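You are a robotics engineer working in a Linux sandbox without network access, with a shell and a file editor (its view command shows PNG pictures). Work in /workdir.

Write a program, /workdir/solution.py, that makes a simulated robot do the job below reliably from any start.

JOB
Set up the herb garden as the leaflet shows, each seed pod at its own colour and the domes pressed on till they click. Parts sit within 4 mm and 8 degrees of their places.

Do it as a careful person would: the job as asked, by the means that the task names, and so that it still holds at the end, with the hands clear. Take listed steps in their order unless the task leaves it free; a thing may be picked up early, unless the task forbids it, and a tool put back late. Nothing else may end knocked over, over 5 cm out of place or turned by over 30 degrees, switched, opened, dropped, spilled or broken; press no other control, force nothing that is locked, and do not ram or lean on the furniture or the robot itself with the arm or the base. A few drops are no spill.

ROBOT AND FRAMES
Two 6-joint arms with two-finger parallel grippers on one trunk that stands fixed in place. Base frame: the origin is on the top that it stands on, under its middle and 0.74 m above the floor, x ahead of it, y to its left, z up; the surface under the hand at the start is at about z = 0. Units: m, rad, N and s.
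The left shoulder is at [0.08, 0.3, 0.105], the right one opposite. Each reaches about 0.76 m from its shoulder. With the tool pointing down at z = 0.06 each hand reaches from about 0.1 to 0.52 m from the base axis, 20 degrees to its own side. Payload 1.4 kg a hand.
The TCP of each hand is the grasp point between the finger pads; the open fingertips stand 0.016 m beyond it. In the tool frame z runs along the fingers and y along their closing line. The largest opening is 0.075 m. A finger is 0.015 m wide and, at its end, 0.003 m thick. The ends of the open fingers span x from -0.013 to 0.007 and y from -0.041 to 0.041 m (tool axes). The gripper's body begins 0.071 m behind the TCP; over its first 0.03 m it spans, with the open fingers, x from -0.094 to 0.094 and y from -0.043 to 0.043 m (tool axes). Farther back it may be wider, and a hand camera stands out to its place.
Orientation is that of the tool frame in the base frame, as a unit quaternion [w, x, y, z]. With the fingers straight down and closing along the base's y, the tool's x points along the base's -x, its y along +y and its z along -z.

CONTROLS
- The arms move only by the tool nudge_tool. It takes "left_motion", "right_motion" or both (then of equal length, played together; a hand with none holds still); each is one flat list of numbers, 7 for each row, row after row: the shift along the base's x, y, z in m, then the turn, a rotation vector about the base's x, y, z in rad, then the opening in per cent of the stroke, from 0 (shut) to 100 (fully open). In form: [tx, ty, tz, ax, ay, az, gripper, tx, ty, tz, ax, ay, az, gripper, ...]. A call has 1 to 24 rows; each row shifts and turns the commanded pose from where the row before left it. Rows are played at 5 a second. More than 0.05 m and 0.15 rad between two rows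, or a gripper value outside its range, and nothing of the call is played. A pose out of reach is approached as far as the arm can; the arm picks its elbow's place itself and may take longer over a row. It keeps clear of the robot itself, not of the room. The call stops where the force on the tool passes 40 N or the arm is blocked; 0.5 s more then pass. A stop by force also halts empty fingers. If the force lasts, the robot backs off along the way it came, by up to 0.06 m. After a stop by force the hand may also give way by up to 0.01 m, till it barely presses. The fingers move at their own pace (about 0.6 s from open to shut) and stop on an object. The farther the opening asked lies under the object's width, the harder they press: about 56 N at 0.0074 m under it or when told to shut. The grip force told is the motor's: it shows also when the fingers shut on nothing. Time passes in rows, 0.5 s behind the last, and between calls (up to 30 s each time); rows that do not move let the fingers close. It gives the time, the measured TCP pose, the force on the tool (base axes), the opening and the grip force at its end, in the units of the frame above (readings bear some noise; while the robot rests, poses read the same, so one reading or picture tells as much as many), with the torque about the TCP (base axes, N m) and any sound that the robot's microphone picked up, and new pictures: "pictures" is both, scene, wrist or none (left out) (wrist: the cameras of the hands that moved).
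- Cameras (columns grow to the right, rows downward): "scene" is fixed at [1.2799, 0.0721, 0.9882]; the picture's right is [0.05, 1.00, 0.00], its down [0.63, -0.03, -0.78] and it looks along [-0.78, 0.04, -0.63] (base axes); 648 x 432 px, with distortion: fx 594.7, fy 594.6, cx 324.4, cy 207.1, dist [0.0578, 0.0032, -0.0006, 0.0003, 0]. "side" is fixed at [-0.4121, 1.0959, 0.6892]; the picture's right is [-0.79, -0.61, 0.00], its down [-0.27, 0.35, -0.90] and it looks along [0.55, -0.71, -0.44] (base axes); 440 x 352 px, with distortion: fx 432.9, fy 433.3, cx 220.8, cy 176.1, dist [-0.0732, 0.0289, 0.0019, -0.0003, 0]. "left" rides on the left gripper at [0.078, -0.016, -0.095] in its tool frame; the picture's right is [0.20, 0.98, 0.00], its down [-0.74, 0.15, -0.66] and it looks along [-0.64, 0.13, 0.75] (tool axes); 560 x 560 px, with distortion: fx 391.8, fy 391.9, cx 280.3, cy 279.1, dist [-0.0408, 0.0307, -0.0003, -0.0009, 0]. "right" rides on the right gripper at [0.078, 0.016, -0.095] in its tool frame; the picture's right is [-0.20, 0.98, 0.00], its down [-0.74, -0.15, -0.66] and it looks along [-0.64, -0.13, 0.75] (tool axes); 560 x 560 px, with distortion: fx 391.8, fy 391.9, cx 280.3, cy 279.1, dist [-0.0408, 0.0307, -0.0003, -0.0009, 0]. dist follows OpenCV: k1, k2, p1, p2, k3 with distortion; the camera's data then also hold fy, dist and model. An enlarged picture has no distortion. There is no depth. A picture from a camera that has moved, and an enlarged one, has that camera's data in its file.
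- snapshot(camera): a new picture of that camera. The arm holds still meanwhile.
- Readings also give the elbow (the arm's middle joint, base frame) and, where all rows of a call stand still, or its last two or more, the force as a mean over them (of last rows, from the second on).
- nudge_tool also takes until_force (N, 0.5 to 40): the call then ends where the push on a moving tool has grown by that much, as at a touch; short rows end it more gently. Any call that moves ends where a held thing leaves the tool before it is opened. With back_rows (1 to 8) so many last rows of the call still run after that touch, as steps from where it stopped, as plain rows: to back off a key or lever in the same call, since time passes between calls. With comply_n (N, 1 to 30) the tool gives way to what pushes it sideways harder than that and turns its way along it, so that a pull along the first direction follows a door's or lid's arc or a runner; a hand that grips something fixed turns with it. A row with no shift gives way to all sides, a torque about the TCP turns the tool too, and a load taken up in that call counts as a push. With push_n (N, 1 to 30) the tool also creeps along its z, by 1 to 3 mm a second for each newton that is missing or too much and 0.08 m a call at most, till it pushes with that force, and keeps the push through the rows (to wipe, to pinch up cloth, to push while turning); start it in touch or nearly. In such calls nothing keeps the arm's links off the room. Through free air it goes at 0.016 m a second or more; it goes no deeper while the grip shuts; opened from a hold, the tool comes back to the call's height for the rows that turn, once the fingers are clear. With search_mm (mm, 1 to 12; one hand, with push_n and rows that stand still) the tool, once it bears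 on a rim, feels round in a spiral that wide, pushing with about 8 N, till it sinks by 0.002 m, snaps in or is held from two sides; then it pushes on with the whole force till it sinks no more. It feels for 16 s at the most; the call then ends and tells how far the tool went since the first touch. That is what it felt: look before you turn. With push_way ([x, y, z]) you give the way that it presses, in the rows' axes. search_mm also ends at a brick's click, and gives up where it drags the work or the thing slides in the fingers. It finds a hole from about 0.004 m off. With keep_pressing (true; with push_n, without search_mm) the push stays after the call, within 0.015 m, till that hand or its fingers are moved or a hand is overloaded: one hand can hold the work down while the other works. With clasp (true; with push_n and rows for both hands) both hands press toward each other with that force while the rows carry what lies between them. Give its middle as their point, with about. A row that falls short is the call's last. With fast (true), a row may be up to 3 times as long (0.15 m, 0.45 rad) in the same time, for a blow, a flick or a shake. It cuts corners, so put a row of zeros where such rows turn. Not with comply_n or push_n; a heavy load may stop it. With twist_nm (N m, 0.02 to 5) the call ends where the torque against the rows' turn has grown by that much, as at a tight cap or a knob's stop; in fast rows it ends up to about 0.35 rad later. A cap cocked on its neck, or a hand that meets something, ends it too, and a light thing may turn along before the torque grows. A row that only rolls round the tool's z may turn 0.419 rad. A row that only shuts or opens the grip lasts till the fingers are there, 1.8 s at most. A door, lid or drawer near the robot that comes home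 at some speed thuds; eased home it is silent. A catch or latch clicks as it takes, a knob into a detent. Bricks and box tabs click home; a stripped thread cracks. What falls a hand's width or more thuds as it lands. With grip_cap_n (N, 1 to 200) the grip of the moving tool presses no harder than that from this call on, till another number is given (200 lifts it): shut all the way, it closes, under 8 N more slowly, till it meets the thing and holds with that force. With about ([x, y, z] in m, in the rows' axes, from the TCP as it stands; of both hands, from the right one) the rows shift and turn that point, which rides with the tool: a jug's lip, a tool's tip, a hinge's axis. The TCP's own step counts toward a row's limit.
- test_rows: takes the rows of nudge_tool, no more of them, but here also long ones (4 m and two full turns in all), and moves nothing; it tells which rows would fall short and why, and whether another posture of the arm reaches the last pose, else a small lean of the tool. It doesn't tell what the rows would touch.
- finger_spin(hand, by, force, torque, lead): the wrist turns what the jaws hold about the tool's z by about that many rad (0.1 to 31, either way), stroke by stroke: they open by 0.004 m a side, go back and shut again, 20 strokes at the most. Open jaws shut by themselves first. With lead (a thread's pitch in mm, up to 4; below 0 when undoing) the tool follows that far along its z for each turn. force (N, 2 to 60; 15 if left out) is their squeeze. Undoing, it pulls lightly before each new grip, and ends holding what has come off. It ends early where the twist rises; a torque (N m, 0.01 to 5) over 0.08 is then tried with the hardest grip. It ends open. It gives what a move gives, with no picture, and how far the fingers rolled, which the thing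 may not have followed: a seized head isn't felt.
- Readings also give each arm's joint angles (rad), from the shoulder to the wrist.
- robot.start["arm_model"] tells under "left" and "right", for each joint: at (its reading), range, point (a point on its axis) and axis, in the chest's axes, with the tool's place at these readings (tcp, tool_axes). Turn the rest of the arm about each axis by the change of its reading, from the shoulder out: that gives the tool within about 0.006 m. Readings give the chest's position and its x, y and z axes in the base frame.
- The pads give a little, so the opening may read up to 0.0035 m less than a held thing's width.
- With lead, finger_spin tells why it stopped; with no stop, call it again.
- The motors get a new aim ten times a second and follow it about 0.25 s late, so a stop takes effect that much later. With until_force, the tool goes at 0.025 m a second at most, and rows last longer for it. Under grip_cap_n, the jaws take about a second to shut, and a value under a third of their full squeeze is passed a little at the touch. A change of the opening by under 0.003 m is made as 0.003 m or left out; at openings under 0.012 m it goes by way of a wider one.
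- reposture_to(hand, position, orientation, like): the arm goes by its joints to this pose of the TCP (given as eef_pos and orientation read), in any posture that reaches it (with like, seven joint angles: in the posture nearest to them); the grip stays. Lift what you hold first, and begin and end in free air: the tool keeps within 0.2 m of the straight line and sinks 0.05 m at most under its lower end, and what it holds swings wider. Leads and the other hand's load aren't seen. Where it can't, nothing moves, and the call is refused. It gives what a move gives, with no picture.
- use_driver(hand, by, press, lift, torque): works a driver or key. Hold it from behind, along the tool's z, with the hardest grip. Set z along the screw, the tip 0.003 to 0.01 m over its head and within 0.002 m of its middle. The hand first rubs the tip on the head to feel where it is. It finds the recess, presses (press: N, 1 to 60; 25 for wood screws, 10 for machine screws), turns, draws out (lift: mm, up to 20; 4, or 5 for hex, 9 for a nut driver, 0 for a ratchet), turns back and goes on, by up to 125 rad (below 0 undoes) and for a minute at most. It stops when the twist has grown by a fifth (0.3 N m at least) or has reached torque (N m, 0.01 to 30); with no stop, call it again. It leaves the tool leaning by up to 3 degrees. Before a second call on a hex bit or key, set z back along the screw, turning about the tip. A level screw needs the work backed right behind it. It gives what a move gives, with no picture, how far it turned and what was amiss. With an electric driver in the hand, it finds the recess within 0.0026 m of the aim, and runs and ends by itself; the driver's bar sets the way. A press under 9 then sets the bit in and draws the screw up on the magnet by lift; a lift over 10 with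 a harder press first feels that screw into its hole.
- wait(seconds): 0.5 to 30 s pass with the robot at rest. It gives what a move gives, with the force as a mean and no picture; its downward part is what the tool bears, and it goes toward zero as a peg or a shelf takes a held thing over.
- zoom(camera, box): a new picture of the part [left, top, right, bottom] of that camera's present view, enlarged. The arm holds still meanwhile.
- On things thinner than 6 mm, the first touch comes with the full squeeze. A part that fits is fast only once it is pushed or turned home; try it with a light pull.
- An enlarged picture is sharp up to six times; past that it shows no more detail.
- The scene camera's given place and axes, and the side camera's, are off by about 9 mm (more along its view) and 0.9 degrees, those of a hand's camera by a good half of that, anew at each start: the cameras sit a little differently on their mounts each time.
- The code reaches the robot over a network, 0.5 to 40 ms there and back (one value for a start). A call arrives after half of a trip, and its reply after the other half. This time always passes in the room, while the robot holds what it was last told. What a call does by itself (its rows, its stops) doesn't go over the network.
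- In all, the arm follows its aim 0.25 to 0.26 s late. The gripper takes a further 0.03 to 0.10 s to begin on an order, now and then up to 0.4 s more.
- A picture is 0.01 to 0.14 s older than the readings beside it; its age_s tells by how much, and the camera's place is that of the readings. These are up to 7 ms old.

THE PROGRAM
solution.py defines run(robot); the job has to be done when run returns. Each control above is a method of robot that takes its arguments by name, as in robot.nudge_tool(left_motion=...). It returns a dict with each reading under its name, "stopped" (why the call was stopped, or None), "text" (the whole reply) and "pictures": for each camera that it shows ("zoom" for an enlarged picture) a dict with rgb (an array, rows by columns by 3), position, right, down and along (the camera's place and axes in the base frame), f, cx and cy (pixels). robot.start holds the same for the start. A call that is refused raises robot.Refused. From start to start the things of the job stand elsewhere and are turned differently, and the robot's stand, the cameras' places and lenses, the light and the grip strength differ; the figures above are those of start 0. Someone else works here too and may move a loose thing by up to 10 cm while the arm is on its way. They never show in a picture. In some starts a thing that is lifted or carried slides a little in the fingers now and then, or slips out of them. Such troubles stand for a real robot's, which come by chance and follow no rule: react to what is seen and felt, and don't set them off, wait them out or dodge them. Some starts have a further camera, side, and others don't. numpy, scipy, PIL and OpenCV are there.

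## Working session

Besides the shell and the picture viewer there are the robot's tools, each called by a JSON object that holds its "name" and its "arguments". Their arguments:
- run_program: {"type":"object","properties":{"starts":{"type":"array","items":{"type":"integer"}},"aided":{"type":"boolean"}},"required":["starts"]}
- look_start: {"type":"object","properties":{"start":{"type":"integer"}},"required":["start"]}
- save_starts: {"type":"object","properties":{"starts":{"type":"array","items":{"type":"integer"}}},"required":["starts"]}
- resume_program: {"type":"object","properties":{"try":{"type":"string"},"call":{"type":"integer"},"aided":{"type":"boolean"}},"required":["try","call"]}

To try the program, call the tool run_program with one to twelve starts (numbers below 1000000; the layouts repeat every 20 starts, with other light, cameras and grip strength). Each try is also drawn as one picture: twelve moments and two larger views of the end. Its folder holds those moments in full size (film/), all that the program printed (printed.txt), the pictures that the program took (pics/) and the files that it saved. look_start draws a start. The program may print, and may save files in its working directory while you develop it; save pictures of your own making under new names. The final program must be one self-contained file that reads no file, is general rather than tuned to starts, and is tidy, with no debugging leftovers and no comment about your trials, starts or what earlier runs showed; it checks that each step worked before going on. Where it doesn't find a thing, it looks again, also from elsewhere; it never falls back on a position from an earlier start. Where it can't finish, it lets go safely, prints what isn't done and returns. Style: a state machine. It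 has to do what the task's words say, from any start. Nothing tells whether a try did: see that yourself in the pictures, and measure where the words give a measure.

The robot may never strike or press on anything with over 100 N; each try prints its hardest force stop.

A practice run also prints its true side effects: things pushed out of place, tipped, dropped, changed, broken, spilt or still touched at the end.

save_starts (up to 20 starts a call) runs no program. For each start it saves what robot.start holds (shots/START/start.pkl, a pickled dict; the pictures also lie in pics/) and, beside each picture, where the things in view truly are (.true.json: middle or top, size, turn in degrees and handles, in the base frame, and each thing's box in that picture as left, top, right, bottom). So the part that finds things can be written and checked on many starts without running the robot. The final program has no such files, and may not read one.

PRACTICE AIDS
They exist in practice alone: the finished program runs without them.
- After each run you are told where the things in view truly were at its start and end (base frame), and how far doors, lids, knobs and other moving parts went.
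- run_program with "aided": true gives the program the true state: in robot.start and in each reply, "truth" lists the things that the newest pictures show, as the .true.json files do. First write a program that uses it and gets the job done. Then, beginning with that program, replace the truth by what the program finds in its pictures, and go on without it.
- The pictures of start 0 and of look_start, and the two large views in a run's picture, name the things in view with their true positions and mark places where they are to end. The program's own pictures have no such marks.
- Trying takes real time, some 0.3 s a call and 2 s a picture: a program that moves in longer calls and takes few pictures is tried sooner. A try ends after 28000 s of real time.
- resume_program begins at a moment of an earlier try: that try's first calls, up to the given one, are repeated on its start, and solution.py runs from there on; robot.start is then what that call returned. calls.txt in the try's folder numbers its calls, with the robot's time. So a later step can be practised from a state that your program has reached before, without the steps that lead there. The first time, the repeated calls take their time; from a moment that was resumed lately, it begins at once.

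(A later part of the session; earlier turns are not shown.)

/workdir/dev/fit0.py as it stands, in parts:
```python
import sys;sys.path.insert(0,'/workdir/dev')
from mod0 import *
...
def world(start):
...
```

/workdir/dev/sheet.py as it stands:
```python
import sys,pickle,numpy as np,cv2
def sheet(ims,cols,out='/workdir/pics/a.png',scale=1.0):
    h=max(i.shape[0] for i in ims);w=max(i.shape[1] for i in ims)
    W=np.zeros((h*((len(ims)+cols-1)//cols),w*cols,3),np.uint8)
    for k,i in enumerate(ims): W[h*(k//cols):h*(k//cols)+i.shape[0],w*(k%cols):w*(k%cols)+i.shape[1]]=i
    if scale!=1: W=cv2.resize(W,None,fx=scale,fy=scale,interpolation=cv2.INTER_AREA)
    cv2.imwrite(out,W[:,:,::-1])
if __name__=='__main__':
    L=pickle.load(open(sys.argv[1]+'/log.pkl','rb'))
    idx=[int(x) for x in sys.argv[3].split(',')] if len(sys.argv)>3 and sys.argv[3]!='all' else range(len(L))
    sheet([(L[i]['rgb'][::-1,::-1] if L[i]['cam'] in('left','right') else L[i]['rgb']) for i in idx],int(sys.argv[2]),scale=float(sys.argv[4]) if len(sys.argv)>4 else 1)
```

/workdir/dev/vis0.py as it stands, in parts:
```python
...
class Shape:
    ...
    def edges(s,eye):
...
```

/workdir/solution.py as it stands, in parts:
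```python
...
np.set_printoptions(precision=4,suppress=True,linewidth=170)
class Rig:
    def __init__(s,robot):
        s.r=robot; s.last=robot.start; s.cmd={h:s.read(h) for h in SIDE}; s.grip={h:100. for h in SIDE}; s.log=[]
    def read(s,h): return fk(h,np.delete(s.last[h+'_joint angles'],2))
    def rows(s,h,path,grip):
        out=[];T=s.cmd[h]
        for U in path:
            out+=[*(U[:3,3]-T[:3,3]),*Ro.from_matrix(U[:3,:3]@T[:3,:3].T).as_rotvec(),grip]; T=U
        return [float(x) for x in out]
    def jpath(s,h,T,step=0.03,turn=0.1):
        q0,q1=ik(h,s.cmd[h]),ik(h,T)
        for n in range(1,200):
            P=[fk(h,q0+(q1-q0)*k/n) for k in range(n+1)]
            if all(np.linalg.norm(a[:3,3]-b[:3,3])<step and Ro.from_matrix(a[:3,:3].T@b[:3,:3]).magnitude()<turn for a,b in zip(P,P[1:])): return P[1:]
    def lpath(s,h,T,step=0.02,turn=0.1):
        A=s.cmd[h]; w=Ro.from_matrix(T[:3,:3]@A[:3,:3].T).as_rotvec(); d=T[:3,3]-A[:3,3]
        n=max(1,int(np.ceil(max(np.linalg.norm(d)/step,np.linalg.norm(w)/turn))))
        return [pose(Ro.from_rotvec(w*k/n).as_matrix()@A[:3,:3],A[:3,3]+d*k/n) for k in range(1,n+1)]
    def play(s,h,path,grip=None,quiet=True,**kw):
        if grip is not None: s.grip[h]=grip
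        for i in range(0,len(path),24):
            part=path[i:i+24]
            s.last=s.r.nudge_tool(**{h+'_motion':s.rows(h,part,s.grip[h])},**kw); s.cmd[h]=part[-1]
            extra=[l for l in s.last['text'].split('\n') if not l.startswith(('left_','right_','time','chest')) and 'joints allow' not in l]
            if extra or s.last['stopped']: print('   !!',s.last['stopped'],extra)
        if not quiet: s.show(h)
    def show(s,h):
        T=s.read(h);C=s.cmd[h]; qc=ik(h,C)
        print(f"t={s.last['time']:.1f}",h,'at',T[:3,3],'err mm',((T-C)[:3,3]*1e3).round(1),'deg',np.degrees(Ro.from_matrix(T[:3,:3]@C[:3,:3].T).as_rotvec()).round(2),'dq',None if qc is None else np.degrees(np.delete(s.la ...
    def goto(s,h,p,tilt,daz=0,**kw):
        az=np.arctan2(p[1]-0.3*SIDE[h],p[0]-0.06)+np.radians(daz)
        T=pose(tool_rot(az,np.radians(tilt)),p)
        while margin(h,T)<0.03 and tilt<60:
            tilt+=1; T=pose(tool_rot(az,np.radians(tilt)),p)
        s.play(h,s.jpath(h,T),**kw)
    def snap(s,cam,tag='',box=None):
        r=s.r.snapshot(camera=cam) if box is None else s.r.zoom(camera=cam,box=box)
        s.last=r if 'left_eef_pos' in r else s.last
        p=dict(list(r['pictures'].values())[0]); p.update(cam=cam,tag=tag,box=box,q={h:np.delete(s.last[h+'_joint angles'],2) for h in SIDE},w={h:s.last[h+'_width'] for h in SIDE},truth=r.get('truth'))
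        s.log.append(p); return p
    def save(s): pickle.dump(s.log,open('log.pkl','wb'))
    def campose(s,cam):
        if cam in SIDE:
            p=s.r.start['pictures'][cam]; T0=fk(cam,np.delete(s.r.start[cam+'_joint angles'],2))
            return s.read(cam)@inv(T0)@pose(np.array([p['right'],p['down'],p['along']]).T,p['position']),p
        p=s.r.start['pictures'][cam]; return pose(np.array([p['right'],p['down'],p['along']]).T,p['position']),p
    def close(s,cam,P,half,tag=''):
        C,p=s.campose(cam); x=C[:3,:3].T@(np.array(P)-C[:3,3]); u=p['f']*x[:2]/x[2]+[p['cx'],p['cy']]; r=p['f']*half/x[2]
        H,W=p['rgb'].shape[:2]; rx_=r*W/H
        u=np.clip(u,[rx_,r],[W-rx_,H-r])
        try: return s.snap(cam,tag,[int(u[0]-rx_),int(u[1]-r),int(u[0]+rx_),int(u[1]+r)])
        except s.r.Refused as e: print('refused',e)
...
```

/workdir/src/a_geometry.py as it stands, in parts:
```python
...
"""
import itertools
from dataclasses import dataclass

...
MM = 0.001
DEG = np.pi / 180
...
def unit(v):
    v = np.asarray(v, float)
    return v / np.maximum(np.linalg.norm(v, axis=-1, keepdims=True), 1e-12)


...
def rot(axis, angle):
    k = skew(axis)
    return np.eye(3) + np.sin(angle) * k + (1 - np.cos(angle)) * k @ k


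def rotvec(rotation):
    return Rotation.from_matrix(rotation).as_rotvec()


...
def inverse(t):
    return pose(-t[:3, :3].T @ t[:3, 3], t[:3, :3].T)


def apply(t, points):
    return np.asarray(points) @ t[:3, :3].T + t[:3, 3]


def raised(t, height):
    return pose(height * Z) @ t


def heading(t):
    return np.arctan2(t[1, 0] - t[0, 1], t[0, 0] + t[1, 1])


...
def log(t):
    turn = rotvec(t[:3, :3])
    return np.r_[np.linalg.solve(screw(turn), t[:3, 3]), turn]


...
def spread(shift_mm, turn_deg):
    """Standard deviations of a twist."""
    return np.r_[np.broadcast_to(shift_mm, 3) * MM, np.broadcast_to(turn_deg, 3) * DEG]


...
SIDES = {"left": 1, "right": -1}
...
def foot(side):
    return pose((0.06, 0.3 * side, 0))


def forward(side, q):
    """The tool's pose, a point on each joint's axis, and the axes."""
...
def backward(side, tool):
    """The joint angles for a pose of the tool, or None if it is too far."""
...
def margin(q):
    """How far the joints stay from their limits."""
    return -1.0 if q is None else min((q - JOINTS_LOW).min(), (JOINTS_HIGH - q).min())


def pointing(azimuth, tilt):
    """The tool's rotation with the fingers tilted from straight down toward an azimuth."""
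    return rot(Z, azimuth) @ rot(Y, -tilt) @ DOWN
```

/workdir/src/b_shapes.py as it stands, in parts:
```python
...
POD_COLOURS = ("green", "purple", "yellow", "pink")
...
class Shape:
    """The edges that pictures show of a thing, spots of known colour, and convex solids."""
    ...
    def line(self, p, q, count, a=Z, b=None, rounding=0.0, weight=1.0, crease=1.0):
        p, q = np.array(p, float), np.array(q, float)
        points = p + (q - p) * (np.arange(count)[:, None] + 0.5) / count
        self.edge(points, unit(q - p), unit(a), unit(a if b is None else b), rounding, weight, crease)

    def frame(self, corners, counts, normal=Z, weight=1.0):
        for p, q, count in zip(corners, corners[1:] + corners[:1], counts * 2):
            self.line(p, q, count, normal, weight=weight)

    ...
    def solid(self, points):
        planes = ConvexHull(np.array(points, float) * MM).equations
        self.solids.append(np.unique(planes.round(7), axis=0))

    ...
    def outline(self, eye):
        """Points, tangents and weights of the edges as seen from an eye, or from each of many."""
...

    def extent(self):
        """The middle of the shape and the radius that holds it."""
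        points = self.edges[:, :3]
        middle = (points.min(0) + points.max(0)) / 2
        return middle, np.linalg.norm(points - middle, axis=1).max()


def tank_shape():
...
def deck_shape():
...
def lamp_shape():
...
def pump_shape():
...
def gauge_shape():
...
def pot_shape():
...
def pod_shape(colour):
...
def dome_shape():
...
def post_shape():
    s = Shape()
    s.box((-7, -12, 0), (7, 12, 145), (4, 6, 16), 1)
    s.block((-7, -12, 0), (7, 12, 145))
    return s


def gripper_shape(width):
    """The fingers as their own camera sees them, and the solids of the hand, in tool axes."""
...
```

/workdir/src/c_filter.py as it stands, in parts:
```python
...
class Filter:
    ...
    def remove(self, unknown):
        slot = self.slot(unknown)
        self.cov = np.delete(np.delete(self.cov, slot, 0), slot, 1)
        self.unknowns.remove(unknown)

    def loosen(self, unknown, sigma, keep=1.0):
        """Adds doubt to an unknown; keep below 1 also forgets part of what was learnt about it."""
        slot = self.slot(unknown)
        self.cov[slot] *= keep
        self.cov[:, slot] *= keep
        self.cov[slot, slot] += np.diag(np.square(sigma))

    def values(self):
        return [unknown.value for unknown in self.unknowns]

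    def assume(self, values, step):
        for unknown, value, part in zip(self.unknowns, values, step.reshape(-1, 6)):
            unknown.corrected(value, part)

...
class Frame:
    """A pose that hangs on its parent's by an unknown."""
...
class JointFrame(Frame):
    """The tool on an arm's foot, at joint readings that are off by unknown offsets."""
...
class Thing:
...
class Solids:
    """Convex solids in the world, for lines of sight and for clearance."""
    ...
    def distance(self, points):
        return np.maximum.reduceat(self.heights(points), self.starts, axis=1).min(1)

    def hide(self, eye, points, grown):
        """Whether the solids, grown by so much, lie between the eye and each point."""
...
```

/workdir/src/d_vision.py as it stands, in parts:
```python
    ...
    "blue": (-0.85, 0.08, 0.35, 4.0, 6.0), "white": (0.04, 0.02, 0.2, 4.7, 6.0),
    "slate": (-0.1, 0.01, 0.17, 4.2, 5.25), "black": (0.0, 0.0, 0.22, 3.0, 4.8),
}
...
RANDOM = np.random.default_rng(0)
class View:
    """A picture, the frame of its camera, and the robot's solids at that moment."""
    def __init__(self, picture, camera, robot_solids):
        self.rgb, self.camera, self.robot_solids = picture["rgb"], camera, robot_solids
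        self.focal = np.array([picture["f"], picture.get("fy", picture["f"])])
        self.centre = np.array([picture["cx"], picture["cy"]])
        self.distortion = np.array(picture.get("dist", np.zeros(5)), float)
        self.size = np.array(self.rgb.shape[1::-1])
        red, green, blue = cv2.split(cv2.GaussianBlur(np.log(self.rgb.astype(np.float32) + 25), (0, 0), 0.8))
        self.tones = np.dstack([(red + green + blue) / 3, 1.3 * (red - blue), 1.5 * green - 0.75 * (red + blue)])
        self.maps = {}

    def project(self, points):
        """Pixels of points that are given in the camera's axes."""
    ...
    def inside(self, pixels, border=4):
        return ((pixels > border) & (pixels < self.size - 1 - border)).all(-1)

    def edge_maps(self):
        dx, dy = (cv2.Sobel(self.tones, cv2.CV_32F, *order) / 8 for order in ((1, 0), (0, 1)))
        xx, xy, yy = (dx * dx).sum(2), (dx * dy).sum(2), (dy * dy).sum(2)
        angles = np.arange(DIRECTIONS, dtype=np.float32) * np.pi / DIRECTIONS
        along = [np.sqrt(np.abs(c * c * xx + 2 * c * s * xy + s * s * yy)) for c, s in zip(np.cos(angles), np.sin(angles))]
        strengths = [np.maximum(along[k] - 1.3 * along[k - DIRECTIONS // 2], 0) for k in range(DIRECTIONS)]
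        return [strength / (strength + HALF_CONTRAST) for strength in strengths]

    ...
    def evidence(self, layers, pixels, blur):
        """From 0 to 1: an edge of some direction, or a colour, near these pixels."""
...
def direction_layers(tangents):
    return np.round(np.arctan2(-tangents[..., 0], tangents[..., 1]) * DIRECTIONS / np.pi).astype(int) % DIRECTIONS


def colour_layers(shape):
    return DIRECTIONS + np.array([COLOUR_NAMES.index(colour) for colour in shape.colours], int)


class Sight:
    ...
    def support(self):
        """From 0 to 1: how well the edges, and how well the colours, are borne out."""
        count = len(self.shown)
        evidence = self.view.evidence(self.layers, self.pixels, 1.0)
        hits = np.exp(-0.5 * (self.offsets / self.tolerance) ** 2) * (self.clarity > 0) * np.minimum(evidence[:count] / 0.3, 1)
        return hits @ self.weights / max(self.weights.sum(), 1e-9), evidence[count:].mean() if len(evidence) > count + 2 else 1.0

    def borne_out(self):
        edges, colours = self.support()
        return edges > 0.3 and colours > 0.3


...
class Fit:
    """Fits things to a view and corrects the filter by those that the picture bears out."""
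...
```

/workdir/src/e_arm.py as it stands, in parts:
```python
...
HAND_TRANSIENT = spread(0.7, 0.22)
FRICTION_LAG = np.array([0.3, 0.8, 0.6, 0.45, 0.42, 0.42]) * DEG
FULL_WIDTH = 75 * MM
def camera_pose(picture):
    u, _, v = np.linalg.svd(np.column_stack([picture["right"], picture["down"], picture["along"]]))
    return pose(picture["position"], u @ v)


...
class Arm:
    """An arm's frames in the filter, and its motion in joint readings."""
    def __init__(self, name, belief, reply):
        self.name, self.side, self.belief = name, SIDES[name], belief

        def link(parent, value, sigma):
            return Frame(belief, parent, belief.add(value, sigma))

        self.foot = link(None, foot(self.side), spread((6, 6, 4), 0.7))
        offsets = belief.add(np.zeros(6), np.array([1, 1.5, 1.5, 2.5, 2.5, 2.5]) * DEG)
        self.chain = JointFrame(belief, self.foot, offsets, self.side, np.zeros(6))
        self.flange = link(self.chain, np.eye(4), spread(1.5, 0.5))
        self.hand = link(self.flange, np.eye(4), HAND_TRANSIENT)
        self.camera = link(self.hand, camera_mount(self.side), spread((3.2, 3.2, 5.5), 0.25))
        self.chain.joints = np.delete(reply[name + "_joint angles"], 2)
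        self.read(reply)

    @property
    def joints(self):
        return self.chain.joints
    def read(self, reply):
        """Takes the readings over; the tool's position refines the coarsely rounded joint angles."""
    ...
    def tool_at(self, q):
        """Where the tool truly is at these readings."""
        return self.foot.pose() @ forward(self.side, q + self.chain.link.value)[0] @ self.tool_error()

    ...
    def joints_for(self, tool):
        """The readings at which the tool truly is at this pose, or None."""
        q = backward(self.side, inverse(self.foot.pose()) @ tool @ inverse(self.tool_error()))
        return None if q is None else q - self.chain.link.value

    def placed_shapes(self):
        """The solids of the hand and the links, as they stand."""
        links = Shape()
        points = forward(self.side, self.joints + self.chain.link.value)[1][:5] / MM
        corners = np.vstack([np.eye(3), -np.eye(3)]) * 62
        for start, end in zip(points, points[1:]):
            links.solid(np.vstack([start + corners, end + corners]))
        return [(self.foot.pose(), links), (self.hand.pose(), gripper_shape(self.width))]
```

```bash
cd /workdir/src && python3 - <<'E'
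s=open('d_vision.py').read()
s=s.replace('''    "slate": (-0.1, 0.01, 0.17, 4.2, 5.25), "black": (0.0, 0.0, 0.22, 3.0, 4.8),''','''    "slate": (-0.1, 0.01, 0.22, 4.2, 5.35), "black": (-0.02, 0.0, 0.25, 3.0, 4.9),''')
s=s.replace("return edges > 0.3 and colours > 0.3","return edges > 0.3 and colours > 0.2")
s=s.replace('''        self.maps = {}

    def project''','''        self.maps, self.covered = {}, None

    def project''')
s=s.replace('''    def edge_maps(self):''','''    def shows(self, pixels):
        """Whether these pixels lie in the picture and are not taken up by the robot."""
        if self.covered is None:
            grid = np.stack(np.meshgrid(*(np.arange(2, n + 2, 4) for n in self.size)), -1)
            camera, slopes = self.camera.pose(), (grid.reshape(-1, 2) - self.centre) / self.focal
            rays = np.column_stack([slopes, np.ones(len(slopes))]) @ camera[:3, :3].T
            ends = camera[:3, 3] + rays * (camera[2, 3] - 0.03) / np.maximum(-rays[:, 2:], 0.05)
            self.covered = self.robot_solids.hide(camera[:3, 3], ends, 2 * MM).reshape(grid.shape[:2])
        column, row = (np.clip(pixels[..., k], 0, self.size[k] - 1).astype(np.int32) // 4 for k in (0, 1))
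        return self.inside(pixels) & ~self.covered[row, column]

    def edge_maps(self):''')
s+='''class Scan:
    """Searches views for a shape that rests in some attitude. A place is a row of x, y, z and heading."""

    def __init__(self, shape, views, rest, headings):
        self.shape, self.views, self.rest, self.headings = shape, views, rest, headings
        self.middle, self.radius = shape.extent()
        self.sketch = shape.thinned(70)

    def pose(self, place):
        return pose(place[:3], rot(Z, place[3])) @ self.rest

    def score(self, places, shape, blur, edges=True):
        if len(places) > 4000:
            return np.concatenate([self.score(part, shape, blur, edges)
                                   for part in np.array_split(places, len(places) // 4000 + 1)])
        turns = Rotation.from_rotvec(places[:, 3:] * Z).as_matrix()
        origins, turns = places[:, :3] + turns @ self.rest[:3, 3], turns @ self.rest[:3, :3]
        sums = np.zeros((2, 3, len(places)))
        for view in self.views:
            camera = view.camera.pose()
            axes, offsets = turns.transpose(0, 2, 1) @ camera[:3, :3], apply(inverse(camera), origins)
            middles = self.middle @ axes + offsets
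            near = np.flatnonzero((middles[:, 2] > 0.05) & view.inside(view.project(middles), -0.5 * self.radius * view.focal[0] / 0.3))
            if not len(near):
                continue
            axes, offsets = axes[near], offsets[near, None]
            eyes, scale = -(offsets @ axes.transpose(0, 2, 1))[:, 0], view.focal[0] / np.median(middles[near, 2])
            if len(shape.spots):
                pixels = view.project(shape.spots[:, :3] @ axes + offsets)
                facing = (unit(eyes[:, None] - shape.spots[:, :3]) * shape.spots[:, 3:]).sum(-1) > 0.3
                sums[0][:, near] += self.tally(view, colour_layers(shape), pixels, facing, blur * scale / 2)
            if edges:
                points, tangents, weights = shape.outline(eyes)
                seen, tangents = points @ axes + offsets, tangents @ axes
                tangents = tangents[..., :2] * seen[..., 2:] - seen[..., :2] * tangents[..., 2:]
                sums[1][:, near] += self.tally(view, direction_layers(tangents), view.project(seen), weights, blur * scale)
        colours, outlines = sums[:, 0] / np.maximum(sums[:, 1] + 0.25 * sums[:, 2].max(1, keepdims=True) / len(self.views) ** 0.5, 1e-9)
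        if not edges:
            return colours
        return outlines * (np.sqrt(colours) if len(shape.spots) else 1)

    @staticmethod
    def tally(view, layers, pixels, weights, blur):
        shown = weights * view.shows(pixels)
        return (view.evidence(layers, pixels, blur) * shown).sum(1), shown.sum(1), weights.sum(1)

    def best(self, low, high, taken, count):
        """The most likely poses between two corners, clear of the solids that are taken."""
        step = np.clip(self.radius / 8, 5 * MM, 9 * MM)
        turns = np.arange(0, self.headings, min(1.3 * step / self.radius, 30 * DEG)) if self.headings else [0.0]
        axes = [np.arange(a, b + 1e-6, size) for a, b, size in zip(low, high, (step, step, 12 * MM))]
        places = np.stack(np.meshgrid(*axes, turns, indexing="ij"), -1).reshape(-1, 4)
        if len(self.shape.spots):
            places = places[np.argsort(-self.score(places, self.shape, step, edges=False))[:5000]]
        scores = self.score(places, self.sketch, 0.6 * step)
        seeds = []
        for place in places[np.argsort(-scores)[:3000]]:
            apart = all(np.linalg.norm((place - seed) * [1, 1, 0, self.radius * bool(self.headings)]) > 2.5 * step for seed in seeds)
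            if apart and taken.distance(apply(self.pose(place), self.middle)[None])[0] > 4 * MM:
                seeds.append(place)
            if len(seeds) == count:
                break
        found = [self.polish(seed, step, low[2] - 5 * MM, high[2] + 5 * MM) for seed in seeds]
        return [(score, self.pose(place)) for score, place in sorted(found, key=lambda item: -item[0])]

    def polish(self, place, step, lowest, highest):
        best, score = place[None], 0.0
        for size in step * np.array([0.7, 0.5, 0.3, 0.2, 0.1]):
            places = np.repeat(best, 120 // len(best), 0)
            places = np.vstack([best, places + RANDOM.normal(size=places.shape) * size * [1, 1, 1.3, bool(self.headings) / min(self.radius, 0.1)]])
            places[:, 2] = np.clip(places[:, 2], lowest, highest)
            scores = self.score(places, self.shape, 0.7 * size)
            best, score = places[np.argsort(-scores)[:6]], scores.max()
        return score, best[0]


'''
open('d_vision.py','w').write(s)
s=open('b_shapes.py').read()
s=s.replace('''    def extent(self):''','''    def thinned(self, count):
        """The same shape with about so many of its edge points."""
        every = max(1, round((len(self.edges) + len(self.flanks)) / count))
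        result = copy.copy(self)
        result.edges, result.flanks = self.edges[::every], self.flanks[::1 if every < 3 else 3]
        return result

    def extent(self):''')
s=s.replace('''        points = self.edges[:, :3]
        middle''','''        points = self.outline(X)[0]
        middle''')
open('b_shapes.py','w').write(s)
s=open('a_geometry.py').read()
s=s.replace("import itertools\n","import copy\nimport itertools\n")
open('a_geometry.py','w').write(s)

s=open('e_arm.py').read()
s=s.replace('''        self.chain.joints = np.delete(reply[name + "_joint angles"], 2)
        self.read(reply)
''','''        self.chain.joints = np.delete(reply[name + "_joint angles"], 2)
        self.read(reply)
        self.opening, self.held = FULL_WIDTH, None
        self.command, self.bias, self.way = self.joints, np.zeros(6), np.zeros(6)
''')
s+='''class Rig:
    """The robot's controls: moves that allow for the joints' friction, and pictures."""

    def __init__(self, robot, belief):
        self.robot, self.belief = robot, belief
        self.arms = [Arm(name, belief, robot.start) for name in SIDES]
        self.fixed = {name: Frame(belief, None, belief.add(camera_pose(picture), spread((7, 7, 14), 0.7)))
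                      for name, picture in robot.start["pictures"].items() if name not in SIDES}
        self.lenses = {name: View(picture, None, None) for name, picture in robot.start["pictures"].items()}
        self.reply = robot.start

    def other(self, arm):
        return self.arms[1 - self.arms.index(arm)]

    def play(self, arm, commands, **options):
        """Sends joint commands as rows. Returns whether they were all played."""
        for first in range(0, len(commands), 24):
            rows, before = [], forward(arm.side, arm.command)[0]
            for arm.command in commands[first:first + 24]:
                after = forward(arm.side, arm.command)[0]
                rows += [*(after - before)[:3, 3], *rotvec(after[:3, :3] @ before[:3, :3].T), 100 * arm.opening / FULL_WIDTH]
                before = after
            self.reply = self.robot.nudge_tool(**{arm.name + "_motion": [float(v) for v in rows]}, **options)
            for each in self.arms:
                each.read(self.reply)
            if self.reply["stopped"]:
                arm.command, arm.bias, arm.way = arm.joints, np.zeros(6), np.zeros(6)
                return False
        return True

    def follow(self, arm, path, free=True, **options):
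        """Leads the joint readings along a path; each command lies ahead by the friction's lag.

        In free air, what lag is left at the end goes into the next commands."""
        commands, before, run = [], arm.joints, np.zeros(6)
        for q in path:
            way = np.where(np.abs(q - before) > 0.02 * DEG, np.sign(q - before), arm.way)
            run = np.where(way == arm.way, run, 0) + np.abs(q - before)
            arm.way, before = way, q
            commands.append(q + arm.bias + way * FRICTION_LAG)
        played = self.play(arm, commands + commands[-1:], **options)
        if played and free:
            arm.bias = arm.bias + np.clip(path[-1] - arm.joints, -2 * DEG, 2 * DEG) * np.where(run > 0.3 * DEG, 0.8, 0.4)
        return played

    def sweep(self, arm, goal):
        """Moves by the joints, easing in and out."""
        path = joint_path(arm.side, arm.joints, goal, 0.022, 0.075)
        shares = (1 - np.cos(np.pi * np.arange(1, len(path) + 2) / (len(path) + 1))) / 2
        return self.follow(arm, [arm.joints + (goal - arm.joints) * share for share in shares])

    def glide(self, arm, tool, step=8 * MM, **options):
        """Moves the tool along a straight line, as far as the arm reaches."""
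        start = arm.hand.pose()
        travel, turn = (tool - start)[:3, 3], rotvec(tool[:3, :3] @ start[:3, :3].T)
        count = int(max(np.linalg.norm(travel) / step, np.linalg.norm(turn) / 0.06)) + 1
        path = [arm.joints_for(pose(start[:3, 3] + travel * k / count, rot(unit(turn), np.linalg.norm(turn) * k / count) @ start[:3, :3]))
                for k in range(1, count + 1)]
        path = list(itertools.takewhile(lambda q: margin(q) > 0.015, path))
        return bool(path) and self.follow(arm, path, **options) and len(path) == count

    def settle(self, arm, tool, point, tolerance):
        """Brings a point that rides with the tool over its goal, with the joints wound up for going down."""
        goal, lower, higher = (arm.joints_for(raised(tool, height * MM)) for height in (0, -10, 4))
        if min(margin(goal), margin(lower), margin(higher)) < 0.01:
            return False
        way = np.where(lower > goal, 1.0, -1.0)
        for _ in range(5):
            back = higher - way * 0.45 * DEG
            back = np.where((goal - back) * way > 0.45 * DEG, back, goal - way * 0.45 * DEG)
            lead = joint_path(arm.side, arm.joints, back, 0.01, 0.05)
            if not self.follow(arm, lead + [back, (back + goal) / 2, goal]):
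                return False
            miss = apply(arm.hand.pose(), point) - apply(tool, point)
            if np.hypot(*miss[:2]) < tolerance and abs(miss[2]) < 2 * MM:
                break
        return True

    def open_to(self, arm, opening, force=None):
        arm.opening = float(np.clip(opening, 0, FULL_WIDTH))
        options = {"grip_cap_n": force} if force else {}
        return self.play(arm, [arm.command] * (5 if force else 2), **options)

    def view(self, name, around=None, radius=0.0, keep=False):
        """A new picture, enlarged around a point if one is given. A kept view stays valid after the arm moves."""
        arm = next((arm for arm in self.arms if arm.name == name), None)
        camera = arm.camera if arm else self.fixed[name]
        box = None if around is None else self.lenses[name].box(apply(inverse(camera.pose()), around), radius)
        reply = self.robot.zoom(camera=name, box=box) if box else self.robot.snapshot(camera=name)
        if arm and keep:
            chain = JointFrame(self.belief, arm.foot, arm.chain.link, arm.side, arm.joints)
            hand = Frame(self.belief, Frame(self.belief, chain, arm.flange.link), self.belief.add(np.eye(4), HAND_TRANSIENT))
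            camera = Frame(self.belief, hand, arm.camera.link)
        solids = Solids([placed for each in self.arms for placed in each.placed_shapes(each is not arm)])
        return View(reply["pictures"]["zoom" if box else name], camera, solids)

    def forget(self, view):
        if view.camera.parent and all(view.camera is not arm.camera for arm in self.arms):
            self.belief.remove(view.camera.parent.link)


def joint_path(side, start, goal, step, turn):
    """Even steps of the joints, none of which shifts or turns the tool by much more than is given."""
    tools = [forward(side, start + (goal - start) * k / 6)[0] for k in range(7)]
    size = max(max(np.linalg.norm((b - a)[:3, 3]) / step, np.linalg.norm(rotvec(b[:3, :3] @ a[:3, :3].T)) / turn)
               for a, b in zip(tools, tools[1:]))
    count = int(6 * size) + 1
    return [start + (goal - start) * k / count for k in range(1, count + 1)]


'''
s=s.replace('''    def placed_shapes(self):
        """The solids of the hand and the links, as they stand."""
        links = Shape()
        points = forward(self.side, self.joints + self.chain.link.value)[1][:5] / MM
        corners = np.vstack([np.eye(3), -np.eye(3)]) * 62
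        for start, end in zip(points, points[1:]):
            links.solid(np.vstack([start + corners, end + corners]))
        return [(self.foot.pose(), links), (self.hand.pose(), gripper_shape(self.width))]
''','''    def placed_shapes(self, whole=True):
        """The solids of the hand and, if the whole arm is wanted, of its links and camera."""
        placed = [(self.hand.pose(), gripper_shape(self.width))]
        if whole:
            links, corners = Shape(), np.vstack([np.eye(3), -np.eye(3)])
            points = forward(self.side, self.joints + self.chain.link.value)[1][:5] / MM
            for start, end in zip(points, points[1:]):
                links.solid(np.vstack([start + 62 * corners, end + 62 * corners]))
            rod = apply(inverse(self.foot.pose()) @ self.hand.pose(), np.array([(86, -18 * self.side, -104), (0, 0, -140)]) * MM) / MM
            links.solid(np.vstack([rod[0] + 25 * corners, rod[1] + 10 * corners]))
            placed.append((self.foot.pose(), links))
        return placed

    def balls(self, q, opening):
        """Centres and radii of balls that cover the hand and forearm at these readings."""
        half = opening / MM / 2
        finger = [(4, 1.7, 14.7, 2.2), (-5.5, 1.7, 12.5, 2.2), *((x, 2.7, 3, 3) for x in (4, -5, -14)),
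                  *((x, 4, -11, 4.5) for x in (3, -7, -16, -25)), *((x, 7, -27, 8) for x in (-1, -18, -35)),
                  *((x, 11, -45, 12) for x in (-5, -27, -50))]
        balls = [(x, g * (half + y), z, r) for x, y, z, r in finger for g in (1, -1)]
        balls += [(x, g * (half + 20), -72, 22) for x in (-70, -38, -6) for g in (-1, -0.33, 0.33, 1)]
        balls += [(-44, 0, -120, 42), (-44, 0, -175, 45), (86, -18 * self.side, -104, 21), (45, -10 * self.side, -122, 14)]
        balls = np.array(balls) * MM
        elbow, wrist = apply(self.foot.pose(), forward(self.side, q + self.chain.link.value)[1][2:4])
        links = [wrist + (elbow - wrist) * share for share in (0, 0.3, 0.6)]
        return np.vstack([apply(self.tool_at(q), balls[:, :3]), links]), np.r_[balls[:, 3], [45 * MM] * 3]
''')
open('e_arm.py','w').write(s)
s=open('d_vision.py').read()
s=s.replace('''    def shows(self, pixels):''','''    def box(self, point, radius):
        """The part of the picture that shows a ball at a point in the camera's axes; None if that is most of it."""
        half = np.maximum(self.focal[0] * radius / max(point[2], MM), self.size[1] / 12) * self.size / self.size[1]
        if half[1] > 0.4 * self.size[1]:
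            return None
        middle = np.clip(self.project(point), half, self.size - half)
        return [int(v) for v in (*(middle - half), *(middle + half))]

    def shows(self, pixels):''')
open('d_vision.py','w').write(s)
E
cat > f_plan.py <<'E'
# ----------------------------------------------------------------------------------------------
# Where the arms may go.

class Room:
    """The space that is free for one arm: clear of the things, the table and the other arm."""

    def __init__(self, arm, things, other_arm, floor=20 * MM):
        self.arm, self.floor = arm, floor
        things = [thing for thing in things if thing is not arm.held]
        self.solids = Solids([(thing.frame.pose(), thing.shape) for thing in things])
        self.other = Solids(other_arm.placed_shapes())
        self.farthest = max([thing.frame.pose()[0, 3] for thing in things] + [0.46])
        self.load = np.zeros((0, 3))
        if arm.held:
            self.load = apply(inverse(arm.hand.pose()) @ arm.held.frame.pose(), arm.held.shape.outline(X)[0])

    def clearance(self, q, opening, loaded=False):
        centres, radii = self.arm.balls(q, opening)
        if loaded:
            centres = np.vstack([centres, apply(self.arm.tool_at(q), self.load)])
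            radii = np.r_[radii, np.zeros(len(self.load))]
        # The leaflet leans behind the parts, and a mast stands between the arms.
        behind = self.farthest + 0.065 + 0.35 * centres[:, 2] - centres[:, 0]
        mast = np.hypot(centres[:, 0], centres[:, 1]) - 0.06
        gaps = [self.solids.distance(centres), self.other.distance(centres) - 15 * MM, centres[:, 2] - self.floor, behind, mast]
        return (np.min(gaps, axis=0) - radii).min()

    def overhead(self, q, height):
        """Joints for the tool lifted to a height, tilted outward and drawn in as far as that takes."""
        tool = self.arm.tool_at(q)
        out = unit((tool - self.arm.foot.pose())[:3, 3] * [1, 1, 0])
        for effort in range(25):
            place = tool[:3, 3] + Z * max(height - tool[2, 3], 0) - out * effort * 4 * MM
            lifted = self.arm.joints_for(pose(place, rot(np.cross(out, Z), effort * 1.5 * DEG) @ tool[:3, :3]))
            if margin(lifted) > 0.05:
                return lifted
        return q

    def route(self, goal):
        """Waypoints to a goal: the lowest way that is well clear, else the clearest."""
        arm, best = self.arm, None
        opening = max(arm.opening, arm.width)
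        enough = min(18 * MM, *(self.clearance(q, opening, True) - 2 * MM for q in (arm.joints, goal)))
        for height in (0, 0.15, 0.175, 0.2, 0.23, 0.26, 0.3):
            stops = [arm.joints, self.overhead(arm.joints, height), self.overhead(goal, height), goal]
            legs = [(a, b) for a, b in zip(stops, stops[1:]) if np.abs(a - b).max() > 0.5 * DEG]
            gap = np.inf
            for a, b in legs:
                path = joint_path(arm.side, a, b, 0.01, 0.06)
                for k, q in enumerate(path):
                    at_end = (a is stops[0] and k < 2) or (b is goal and k >= len(path) - 3)
                    gap = min(gap, self.clearance(q, opening, True) - (enough if at_end else max(enough, 12 * MM)))
            if best is None or gap > best[0]:
                best = gap, [b for _, b in legs]
            if gap >= 0:
                break
        return best[1]

    def lookout(self, point, distance, swing=0.0):
        """Joints from which the hand's camera has a point in the free half of its picture."""
        arm, options = self.arm, []
        toward = point - arm.foot.pose()[:3, 3]
        for turn, tilt, scale in itertools.product(range(-60, 61, 15), range(0, 51, 5), (0.7, 0.85, 1, 1.2, 1.4, 1.7)):
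            tool = pose(rotation=pointing(np.arctan2(toward[1], toward[0]) + turn * DEG, tilt * DEG))
            tool[:3, 3] = point - apply(tool @ arm.camera.link.value, unit((0, -0.33, 1)) * distance * scale)
            q = arm.joints_for(tool)
            if margin(q) > 0.08 and np.linalg.norm((tool - arm.foot.pose())[:2, 3]) > 0.16:
                options.append((abs(turn - swing / DEG) / 40 + tilt / 25 + 2 * abs(np.log(scale)), len(options), q))
        return next((q for *_, q in sorted(options) if self.clearance(q, FULL_WIDTH, True) > 20 * MM), None)


def parking(arm):
    out = 35 * DEG * arm.side
    return backward(arm.side, pose(rot(Z, out) @ (0.24, 0, 0.25), pointing(out, 25 * DEG)))


E
cat > g_world.py <<'E'
# ----------------------------------------------------------------------------------------------
# Finding the things and keeping them in sight.

@dataclass
class Kind:
    shape: Shape
    count: int = 1
    headings: float = 0.0     # the turn after which it looks the same again; 0 for a round thing
    convincing: float = 0.3   # the least score of a scan that is worth a fit


KINDS = {
    "tank": Kind(tank_shape(), headings=2 * np.pi),
    "deck": Kind(deck_shape(), headings=2 * np.pi),
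    "lamp": Kind(lamp_shape(), headings=2 * np.pi),
    **{colour + " pod": Kind(pod_shape(colour)) for colour in POD_COLOURS},
    "gauge": Kind(gauge_shape()),
    "pump": Kind(pump_shape(), headings=np.pi),
    "pot": Kind(pot_shape(), count=4),
    "dome": Kind(dome_shape(), count=4),
    "post": Kind(post_shape(), headings=np.pi),
}
LARGE = ("tank", "deck", "lamp")
WORK_AREA = np.array([0.12, -0.42, 2 * MM]), np.array([0.56, 0.7, 14 * MM])


class World:
    def __init__(self, robot):
        self.belief = Filter()
        self.rig = Rig(robot, self.belief)
        self.things = []

    def all(self, kind):
        return [thing for thing in self.things if thing.kind == kind]

    def missing(self, kinds):
        return [kind for kind in kinds if len(self.all(kind)) < KINDS[kind].count]

    def room(self, arm, **options):
        return Room(arm, self.things, self.rig.other(arm), **options)

    def travel(self, arm, goal, **options):
        return all(self.rig.sweep(arm, q) for q in self.room(arm, **options).route(goal))

    def fit(self, view, things=None):
        things = self.things if things is None else things
        return Fit(self.belief, view, things, [thing for thing in self.things if thing not in things])

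    def calibrate(self, arm):
        """Finds how the hand's camera sits, from the fingers in its picture."""
        gripper = Thing("gripper", gripper_shape(arm.width), arm.hand)
        return bool(Fit(self.belief, self.rig.view(arm.name), [gripper]).seen)

    def glance(self, arm, point, distance, swing=0.0, floor=0.16):
        """Points the hand's camera at a place and returns the view, fitted to what is known."""
        q = self.room(arm, floor=floor).lookout(point, distance, swing)
        if q is None or not self.travel(arm, q, floor=floor):
            return []
        view = self.rig.view(arm.name, keep=True)
        self.fit(view)
        return [view]

    def discover(self, kind, views, area=WORK_AREA):
        """Scans the views for things of a kind and adds those that fitting bears out."""
        spec = KINDS[kind]
        scan = Scan(spec.shape, views, np.eye(4), spec.headings)
        low, high = np.array(area)
        if kind in LARGE:
            low[2] = high[2] = 0 if kind == "tank" else 10 * MM
        for score, place in scan.best(low, high, self.taken(), 6 + 3 * spec.count):
            if score < spec.convincing or not self.missing([kind]):
                break
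            if self.taken().distance(apply(place, scan.middle)[None])[0] > 4 * MM:
                self.adopt(kind, place, views)

    def taken(self):
        return Solids([(thing.frame.pose(), thing.shape) for thing in self.things])

    def adopt(self, kind, place, views):
        belief = self.belief
        sigma = spread((4, 4, 0.5 if kind == "tank" else 7), (0.5, 0.5, 4 if KINDS[kind].headings else 0.1))
        before = belief.values(), belief.cov.copy()
        thing = Thing(kind, KINDS[kind].shape, Frame(belief, None, belief.add(place, sigma)))
        if len(views) == 1:
            belief.loosen(thing.frame.link, spread((15, 15, 0), (0, 0, 0)))
        fits = [self.fit(view, [thing]) for view in views]
        seen, missed = (sum(getattr(fit, name)[thing].share for fit in fits if getattr(fit, name)) for name in ("seen", "missed"))
        if seen > max(1.5 * missed, 0.3):
            self.things.append(thing)
            return True
        belief.remove(thing.frame.link)
        belief.assume(before[0], np.zeros(len(before[1])))
        belief.cov = before[1]
        return False

    def survey(self):
        """Finds all parts: the large ones in the fixed camera, the others with the hands' cameras."""
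        rig = self.rig
        for arm in rig.arms:
            rig.glide(arm, raised(arm.hand.pose(), 0.02))
            rig.sweep(arm, self.room(arm).overhead(arm.joints, 0.22))
            rig.sweep(arm, parking(arm))
            self.calibrate(arm)
        views = [rig.view("scene")]
        for kind in LARGE:
            self.discover(kind, views)
        for arm in rig.arms:
            for tank in self.all("tank"):
                views += self.glance(arm, tank.frame.pose()[:3, 3], 0.4)
            for x, y in ((0.36, -0.06), (0.3, 0.12), (0.4, 0.2), (0.33, 0.45)):
                views += self.glance(arm, np.array([x, y * arm.side, 0.03]), 0.36)
            self.travel(arm, parking(arm), floor=0.16)
        for kind in self.missing(KINDS):
            self.discover(kind, views)
        for view in views:
            rig.forget(view)


E
cd /workdir && cat > dev/hook.py <<'E'


# ===== development hooks =====
import pickle, sys, types, time, os
np.set_printoptions(precision=1, suppress=True, linewidth=190)
U6 = np.array([1e3] * 3 + [57.3] * 3)
_m = sys.modules['sol'] = types.ModuleType('sol')
for _k, _v in list(globals().items()):
    if isinstance(_v, type) and _v.__module__ == Rig.__module__ and _k != 'Rig':
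        setattr(_m, _k, _v); _v.__module__ = 'sol'
_m.Rig = Rig; Rig.__module__ = 'sol'
View.__getstate__ = lambda s: {**s.__dict__, 'maps': {}, 'tones': None, 'covered': None}
def _setstate(s, d):
    s.__dict__.update(d); View.__init__(s, dict(rgb=s.rgb, f=s.focal[0], fy=s.focal[1], cx=s.centre[0], cy=s.centre[1], dist=s.distortion), s.camera, s.robot_solids)
View.__setstate__ = _setstate
Rig.__getstate__ = lambda s: {**s.__dict__, 'robot': None, 'reply': {k: v for k, v in s.reply.items() if k != 'pictures'}}
class Spy:
    def __init__(s, robot, n=0): s.r, s.n, s.start, s.Refused = robot, n, robot.start, robot.Refused
    def __getattr__(s, name):
        def call(**kw):
            r = getattr(s.r, name)(**kw); s.n += 1
            if name not in ('snapshot', 'zoom'):
                extra = [l for l in r['text'].split('\n') if not l.startswith(('left_', 'right_', 'time', 'chest')) and 'joints allow' not in l]
                if extra or r['stopped']: print('   !!', s.n, r['stopped'], extra, {k: v for k, v in r.items() if not k.startswith(('left_', 'right_', 'time', 'chest', 'text', 'pictures', 'stopped', 'truth')) and 'joints allow' not in k})
            return r
        return call
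E
cat > dev/e5.py <<'E'
def run(robot):
    w = World(Spy(robot)); d = World.discover
    def disc(self, kind, views, *a):
        if kind == 'tank' and len(views) == 1: pickle.dump((self, views), open('s1.pkl', 'wb'))
        if len(views) > 1 and not os.path.exists('s2.pkl'): pickle.dump((self, views), open('s2.pkl', 'wb'))
        t = time.time(); d(self, kind, views, *a); print(kind, len(views), round(time.time() - t, 1), *[np.r_[t.frame.pose()[:3, 3] * 1e3, heading(t.frame.pose()) / DEG].round().astype(int) for t in self.all(kind)])
    World.discover = disc
    w.survey()
E
cat src/*.py dev/hook.py dev/e5.py > solution.py
cat > dev/lib.py <<'E'
import sys,glob,pickle,json,time
sys.path.insert(0,'/workdir/dev')
from sheet import sheet
for _f in sorted(glob.glob('/workdir/src/*.py')): exec(compile(open(_f).read(),_f,'exec'))
exec(open('/workdir/dev/hook.py').read())
def drawfit(fit,scale=1,flip=None):
    im=cv2.resize(fit.view.rgb,None,fx=scale,fy=scale,interpolation=cv2.INTER_CUBIC)
    for group,c in((fit.seen,(0,255,0)),(fit.missed,(255,0,0))):
        for s in group.values():
            for u,n in zip((s.pixels+.5)*scale-.5,s.normals):
                t=n[::-1]*[1,-1]*1.5; cv2.line(im,tuple(((u-t)*16).round().astype(int)),tuple(((u+t)*16).round().astype(int)),c,1,cv2.LINE_AA,4)
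    return im[::-1,::-1] if (im.shape[0]==im.shape[1] if flip is None else flip) else im
def report(fit):
    return ' '.join(f"{'' if g is fit.seen else '!'}{t.kind.split()[0]}:{s.support()[0]:.2f}/{s.support()[1]:.1f}/{s.share:.1f}" for g in(fit.seen,fit.missed) for t,s in g.items())
def xyzh(T): return np.r_[T[:3,3]*1e3,heading(T)/DEG].round().astype(int)
class Fake:
    def __init__(s,start): s.start=pickle.load(open(f'/workdir/shots/{start}/start.pkl','rb'))
E
cat > dev/t.py <<'E'
from lib import *
import fit0
for s in range(20):
    r=Fake(s); w=World(r); v=View(r.start['pictures']['scene'],w.rig.fixed['scene'],Solids([p for a in w.rig.arms for p in a.placed_shapes()])); t=time.time(); out=[]
    tr=dict(fit0.world(s))
    for k in LARGE:
        w.discover(k,[v]); out+=[xyzh(t.frame.pose())-xyzh(tr[k]) for t in w.all(k)] or [None]
    print(s,round(time.time()-t,1),*out)
E
python3 dev/t.py
```

```text
0 6.8 [-8 -7  5  1] [-21  -3 -10   0] [-15  -6  -2   0]
1 6.8 [14 -3 -5  0] [16  1  0  0] [14  0 -1  0]
2 6.9 [ 2 -4 -1  0] [ 5 -1  3  0] [ 4 -4  2  0]
3 6.8 [  5 -16   5   1] [  2 -15   5   1] [  0 -17   5   1]
4 6.9 [ -8  14   5 180] [-5 12 -2  0] [-3  9 -6  0]
5 7.0 None [-12   4   0   0] [-13   2  -1   0]
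6 7.2 [ 5 12 -5 -1] [ 9 13 -5 -1] [ 8 15 -7  0]
7 7.1 [-14  -3  -5   1] [-17   0 -10   0] [-19   2 -10   1]
8 6.7 [ 9 -6 -4  0] None [10 -9 -4  0]
9 6.8 [ 7 -9  5  1] [ 8 -4  8  0] [ 3 -6  4  0]
10 6.9 None [ 3 -6  0  0] None
11 6.9 [15 -5 -5  1] [15 -3 -4  0] [10 -1 -9  1]
12 6.6 [ 10 -20  -5   0] [ 10 -17  -3   1] [ 10 -19  -2   1]
13 6.5 [ 0  7 -5  1] [-4  7 -3  1] None
14 6.6 [ 7 -7 -5  1] [  4  -5 -13   0] [  3  -5 -14   0]
15 6.5 [ 2  1 -5 -1] [ 5  1 -8 -1] [ 5  1 -9 -1]
16 6.7 [ 13 -18  -5   1] [ 11 -15  -6   1] [  8 -17  -8   1]
17 6.8 [ 13 -12  -5   1] [ 11 -11  -4   1] [ 10 -12  -3   1]
18 6.7 [-2 13 -2  0] [ 1 15  4  0] [ 1 12  4  0]
19 6.3 [  0 -20  -4   1] [ -3 -19  -5   0] [  0 -20   1   0]
```

```bash
cd /workdir && sed -i 's/self.polish(seed, step, low\[2\] - 5 \* MM, high\[2\] + 5 \* MM)/self.polish(seed, step, low[2], high[2])/; s/axes = \[np.arange(a, b + 1e-6, size) for a, b, size in zip(low, high, (step, step, 12 \* MM))\]/axes = [np.arange(low[k], high[k], step) for k in (0, 1)] + [np.unique(low[2] + (high[2] - low[2]) * np.array([0.2, 0.8]))]/' src/d_vision.py && sed -i 's/np.array(\[0.12, -0.42, 2 \* MM\]), np.array(\[0.56, 0.7, 14 \* MM\])/np.array([0.12, -0.42, -2 * MM]), np.array([0.56, 0.7, 20 * MM])/' src/g_world.py && cat src/*.py dev/hook.py dev/e5.py > solution.py
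```

```text
(no output)
```

{"name": "run_program", "arguments": {"starts": [4,10]}}

```text
start 4: the program ran to its end; ended at 50 s after 27 calls; force stops 0; side effects: none; picture: runs/009_start4/film.png
truly, at the start (base frame, m): herb garden tank middle [0.354, 0.159, 0.053], turned -91.0 degrees; water pump middle [0.463, -0.06, 0.043], turned -90.0 degrees; growing deck middle [0.321, 0.396, 0.03], turned -3.0 degrees; water gauge middle [0.463, -0.15, 0.039], turned -90.0 degrees; net pot middle [0.385, -0.042, 0.033], turned -90.0 degrees; basil seed pod middle [0.309, -0.166, 0.036], turned -90.0 degrees; net pot middle [0.385, -0.104, 0.033], turned -90.0 degrees; thyme seed pod middle [0.309, -0.042, 0.036], turned -90.0 degrees; net pot middle [0.385, -0.166, 0.033], turned -90.0 degrees; dill seed pod middle [0.309, -0.228, 0.036], turned -90.0 degrees; net pot middle [0.385, -0.228, 0.033], turned -90.0 degrees; chive seed pod middle [0.309, -0.104, 0.036], turned -90.0 degrees; lamp post middle [0.463, -0.228, 0.077], turned -90.0 degrees; grow lamp middle [0.328, 0.53, 0.033], turned 177.0 degrees; pod dome middle [0.235, -0.042, 0.037], turned -90.0 degrees; pod dome middle [0.235, -0.104, 0.037], turned -90.0 degrees
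truly, at the end (base frame, m): herb garden tank middle [0.354, 0.159, 0.053], turned -91.0 degrees; water pump middle [0.463, -0.06, 0.043], turned -90.0 degrees; growing deck middle [0.321, 0.396, 0.03], turned -3.0 degrees; water gauge middle [0.463, -0.15, 0.039], turned -90.0 degrees; net pot middle [0.385, -0.042, 0.033], turned -90.0 degrees; basil seed pod middle [0.309, -0.166, 0.036], turned -90.0 degrees; net pot middle [0.385, -0.104, 0.033], turned -90.0 degrees; thyme seed pod middle [0.309, -0.042, 0.036], turned -90.0 degrees; net pot middle [0.385, -0.166, 0.033], turned -90.0 degrees; dill seed pod middle [0.309, -0.228, 0.036], turned -90.0 degrees; net pot middle [0.385, -0.228, 0.033], turned -90.0 degrees; chive seed pod middle [0.309, -0.104, 0.036], turned -90.0 degrees; lamp post middle [0.463, -0.228, 0.077], turned -90.0 degrees; grow lamp middle [0.328, 0.53, 0.033], turned 177.0 degrees; pod dome middle [0.235, -0.042, 0.037], turned -90.0 degrees; pod dome middle [0.235, -0.104, 0.037], turned -90.0 degrees
tank 1 3.4
deck 1 1.8 [313 408  10  87]
lamp 1 1.5 [318 492  11 -93]
tank 8 15.0 [346 162   0  -1]
green pod 8 1.5 [ 317 -164    6    0]
purple pod 8 1.4 [317 -40   5   0]
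yellow pod 8 1.1 [ 317 -226    6    0]
pink pod 8 1.4 [ 317 -102    5    0]
gauge 8 1.2 [ 471 -147    4    0]
pump 8 8.6 [472 -57  15   1]
pot 8 3.9 [393 -39   4   0] [ 394 -102    4    0] [ 393 -164    4    0] [ 394 -226    4    0]
dome 8 3.5 [242 -38  18   0] [ 243 -102   17    0] [224 384  22   0] [ 243 -164   17    0]
post 8 22.5 [ 473 -226    5    0]

start 10: the program ran to its end; ended at 50 s after 29 calls; force stops 0; side effects: none; picture: runs/009_start10/film.png
truly, at the start (base frame, m): herb garden tank middle [0.353, 0.152, 0.053], turned -87.0 degrees; water pump middle [0.463, -0.06, 0.043], turned -90.0 degrees; growing deck middle [0.321, 0.406, 0.03], turned -4.0 degrees; water gauge middle [0.463, -0.15, 0.039], turned -90.0 degrees; net pot middle [0.385, -0.042, 0.033], turned -90.0 degrees; basil seed pod middle [0.309, -0.166, 0.036], turned -90.0 degrees; net pot middle [0.385, -0.104, 0.033], turned -90.0 degrees; thyme seed pod middle [0.309, -0.042, 0.036], turned -90.0 degrees; net pot middle [0.385, -0.166, 0.033], turned -90.0 degrees; dill seed pod middle [0.309, -0.228, 0.036], turned -90.0 degrees; net pot middle [0.385, -0.228, 0.033], turned -90.0 degrees; chive seed pod middle [0.309, -0.104, 0.036], turned -90.0 degrees; lamp post middle [0.463, -0.228, 0.077], turned -90.0 degrees; grow lamp middle [0.329, 0.54, 0.033], turned 176.0 degrees; pod dome middle [0.235, -0.042, 0.037], turned -90.0 degrees; pod dome middle [0.235, -0.104, 0.037], turned -90.0 degrees
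truly, at the end (base frame, m): herb garden tank middle [0.353, 0.152, 0.053], turned -87.0 degrees; water pump middle [0.463, -0.06, 0.043], turned -90.0 degrees; growing deck middle [0.321, 0.406, 0.03], turned -4.0 degrees; water gauge middle [0.463, -0.15, 0.039], turned -90.0 degrees; net pot middle [0.385, -0.042, 0.033], turned -90.0 degrees; basil seed pod middle [0.309, -0.166, 0.036], turned -90.0 degrees; net pot middle [0.385, -0.104, 0.033], turned -90.0 degrees; thyme seed pod middle [0.309, -0.042, 0.036], turned -90.0 degrees; net pot middle [0.385, -0.166, 0.033], turned -90.0 degrees; dill seed pod middle [0.309, -0.228, 0.036], turned -90.0 degrees; net pot middle [0.385, -0.228, 0.033], turned -90.0 degrees; chive seed pod middle [0.309, -0.104, 0.036], turned -90.0 degrees; lamp post middle [0.463, -0.228, 0.077], turned -90.0 degrees; grow lamp middle [0.329, 0.54, 0.033], turned 176.0 degrees; pod dome middle [0.235, -0.042, 0.037], turned -90.0 degrees; pod dome middle [0.235, -0.104, 0.037], turned -90.0 degrees
tank 1 3.4
deck 1 1.9 [321 400  12  86]
lamp 1 1.6
tank 9 17.8 [328 147   0   2]
lamp 9 8.2
green pod 9 1.8 [ 295 -172    4    0]
purple pod 9 1.7 [296 -48   4   0]
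yellow pod 9 1.4 [ 294 -234    4    0]
pink pod 9 1.8 [ 296 -110    4    0]
gauge 9 1.7 [ 450 -158    3    0]
pump 9 10.8 [451 -67  14   1]
pot 9 4.9 [373 -48   3   0] [ 372 -111    3    0] [ 371 -173    4    0] [ 370 -235    4    0]
dome 9 4.5 [222 -47  16   0] [ 221 -109   16    0] [ 221 -172   16    0] [ 220 -234   16    0]
post 9 26.1 [ 449 -236    4   -1]
```

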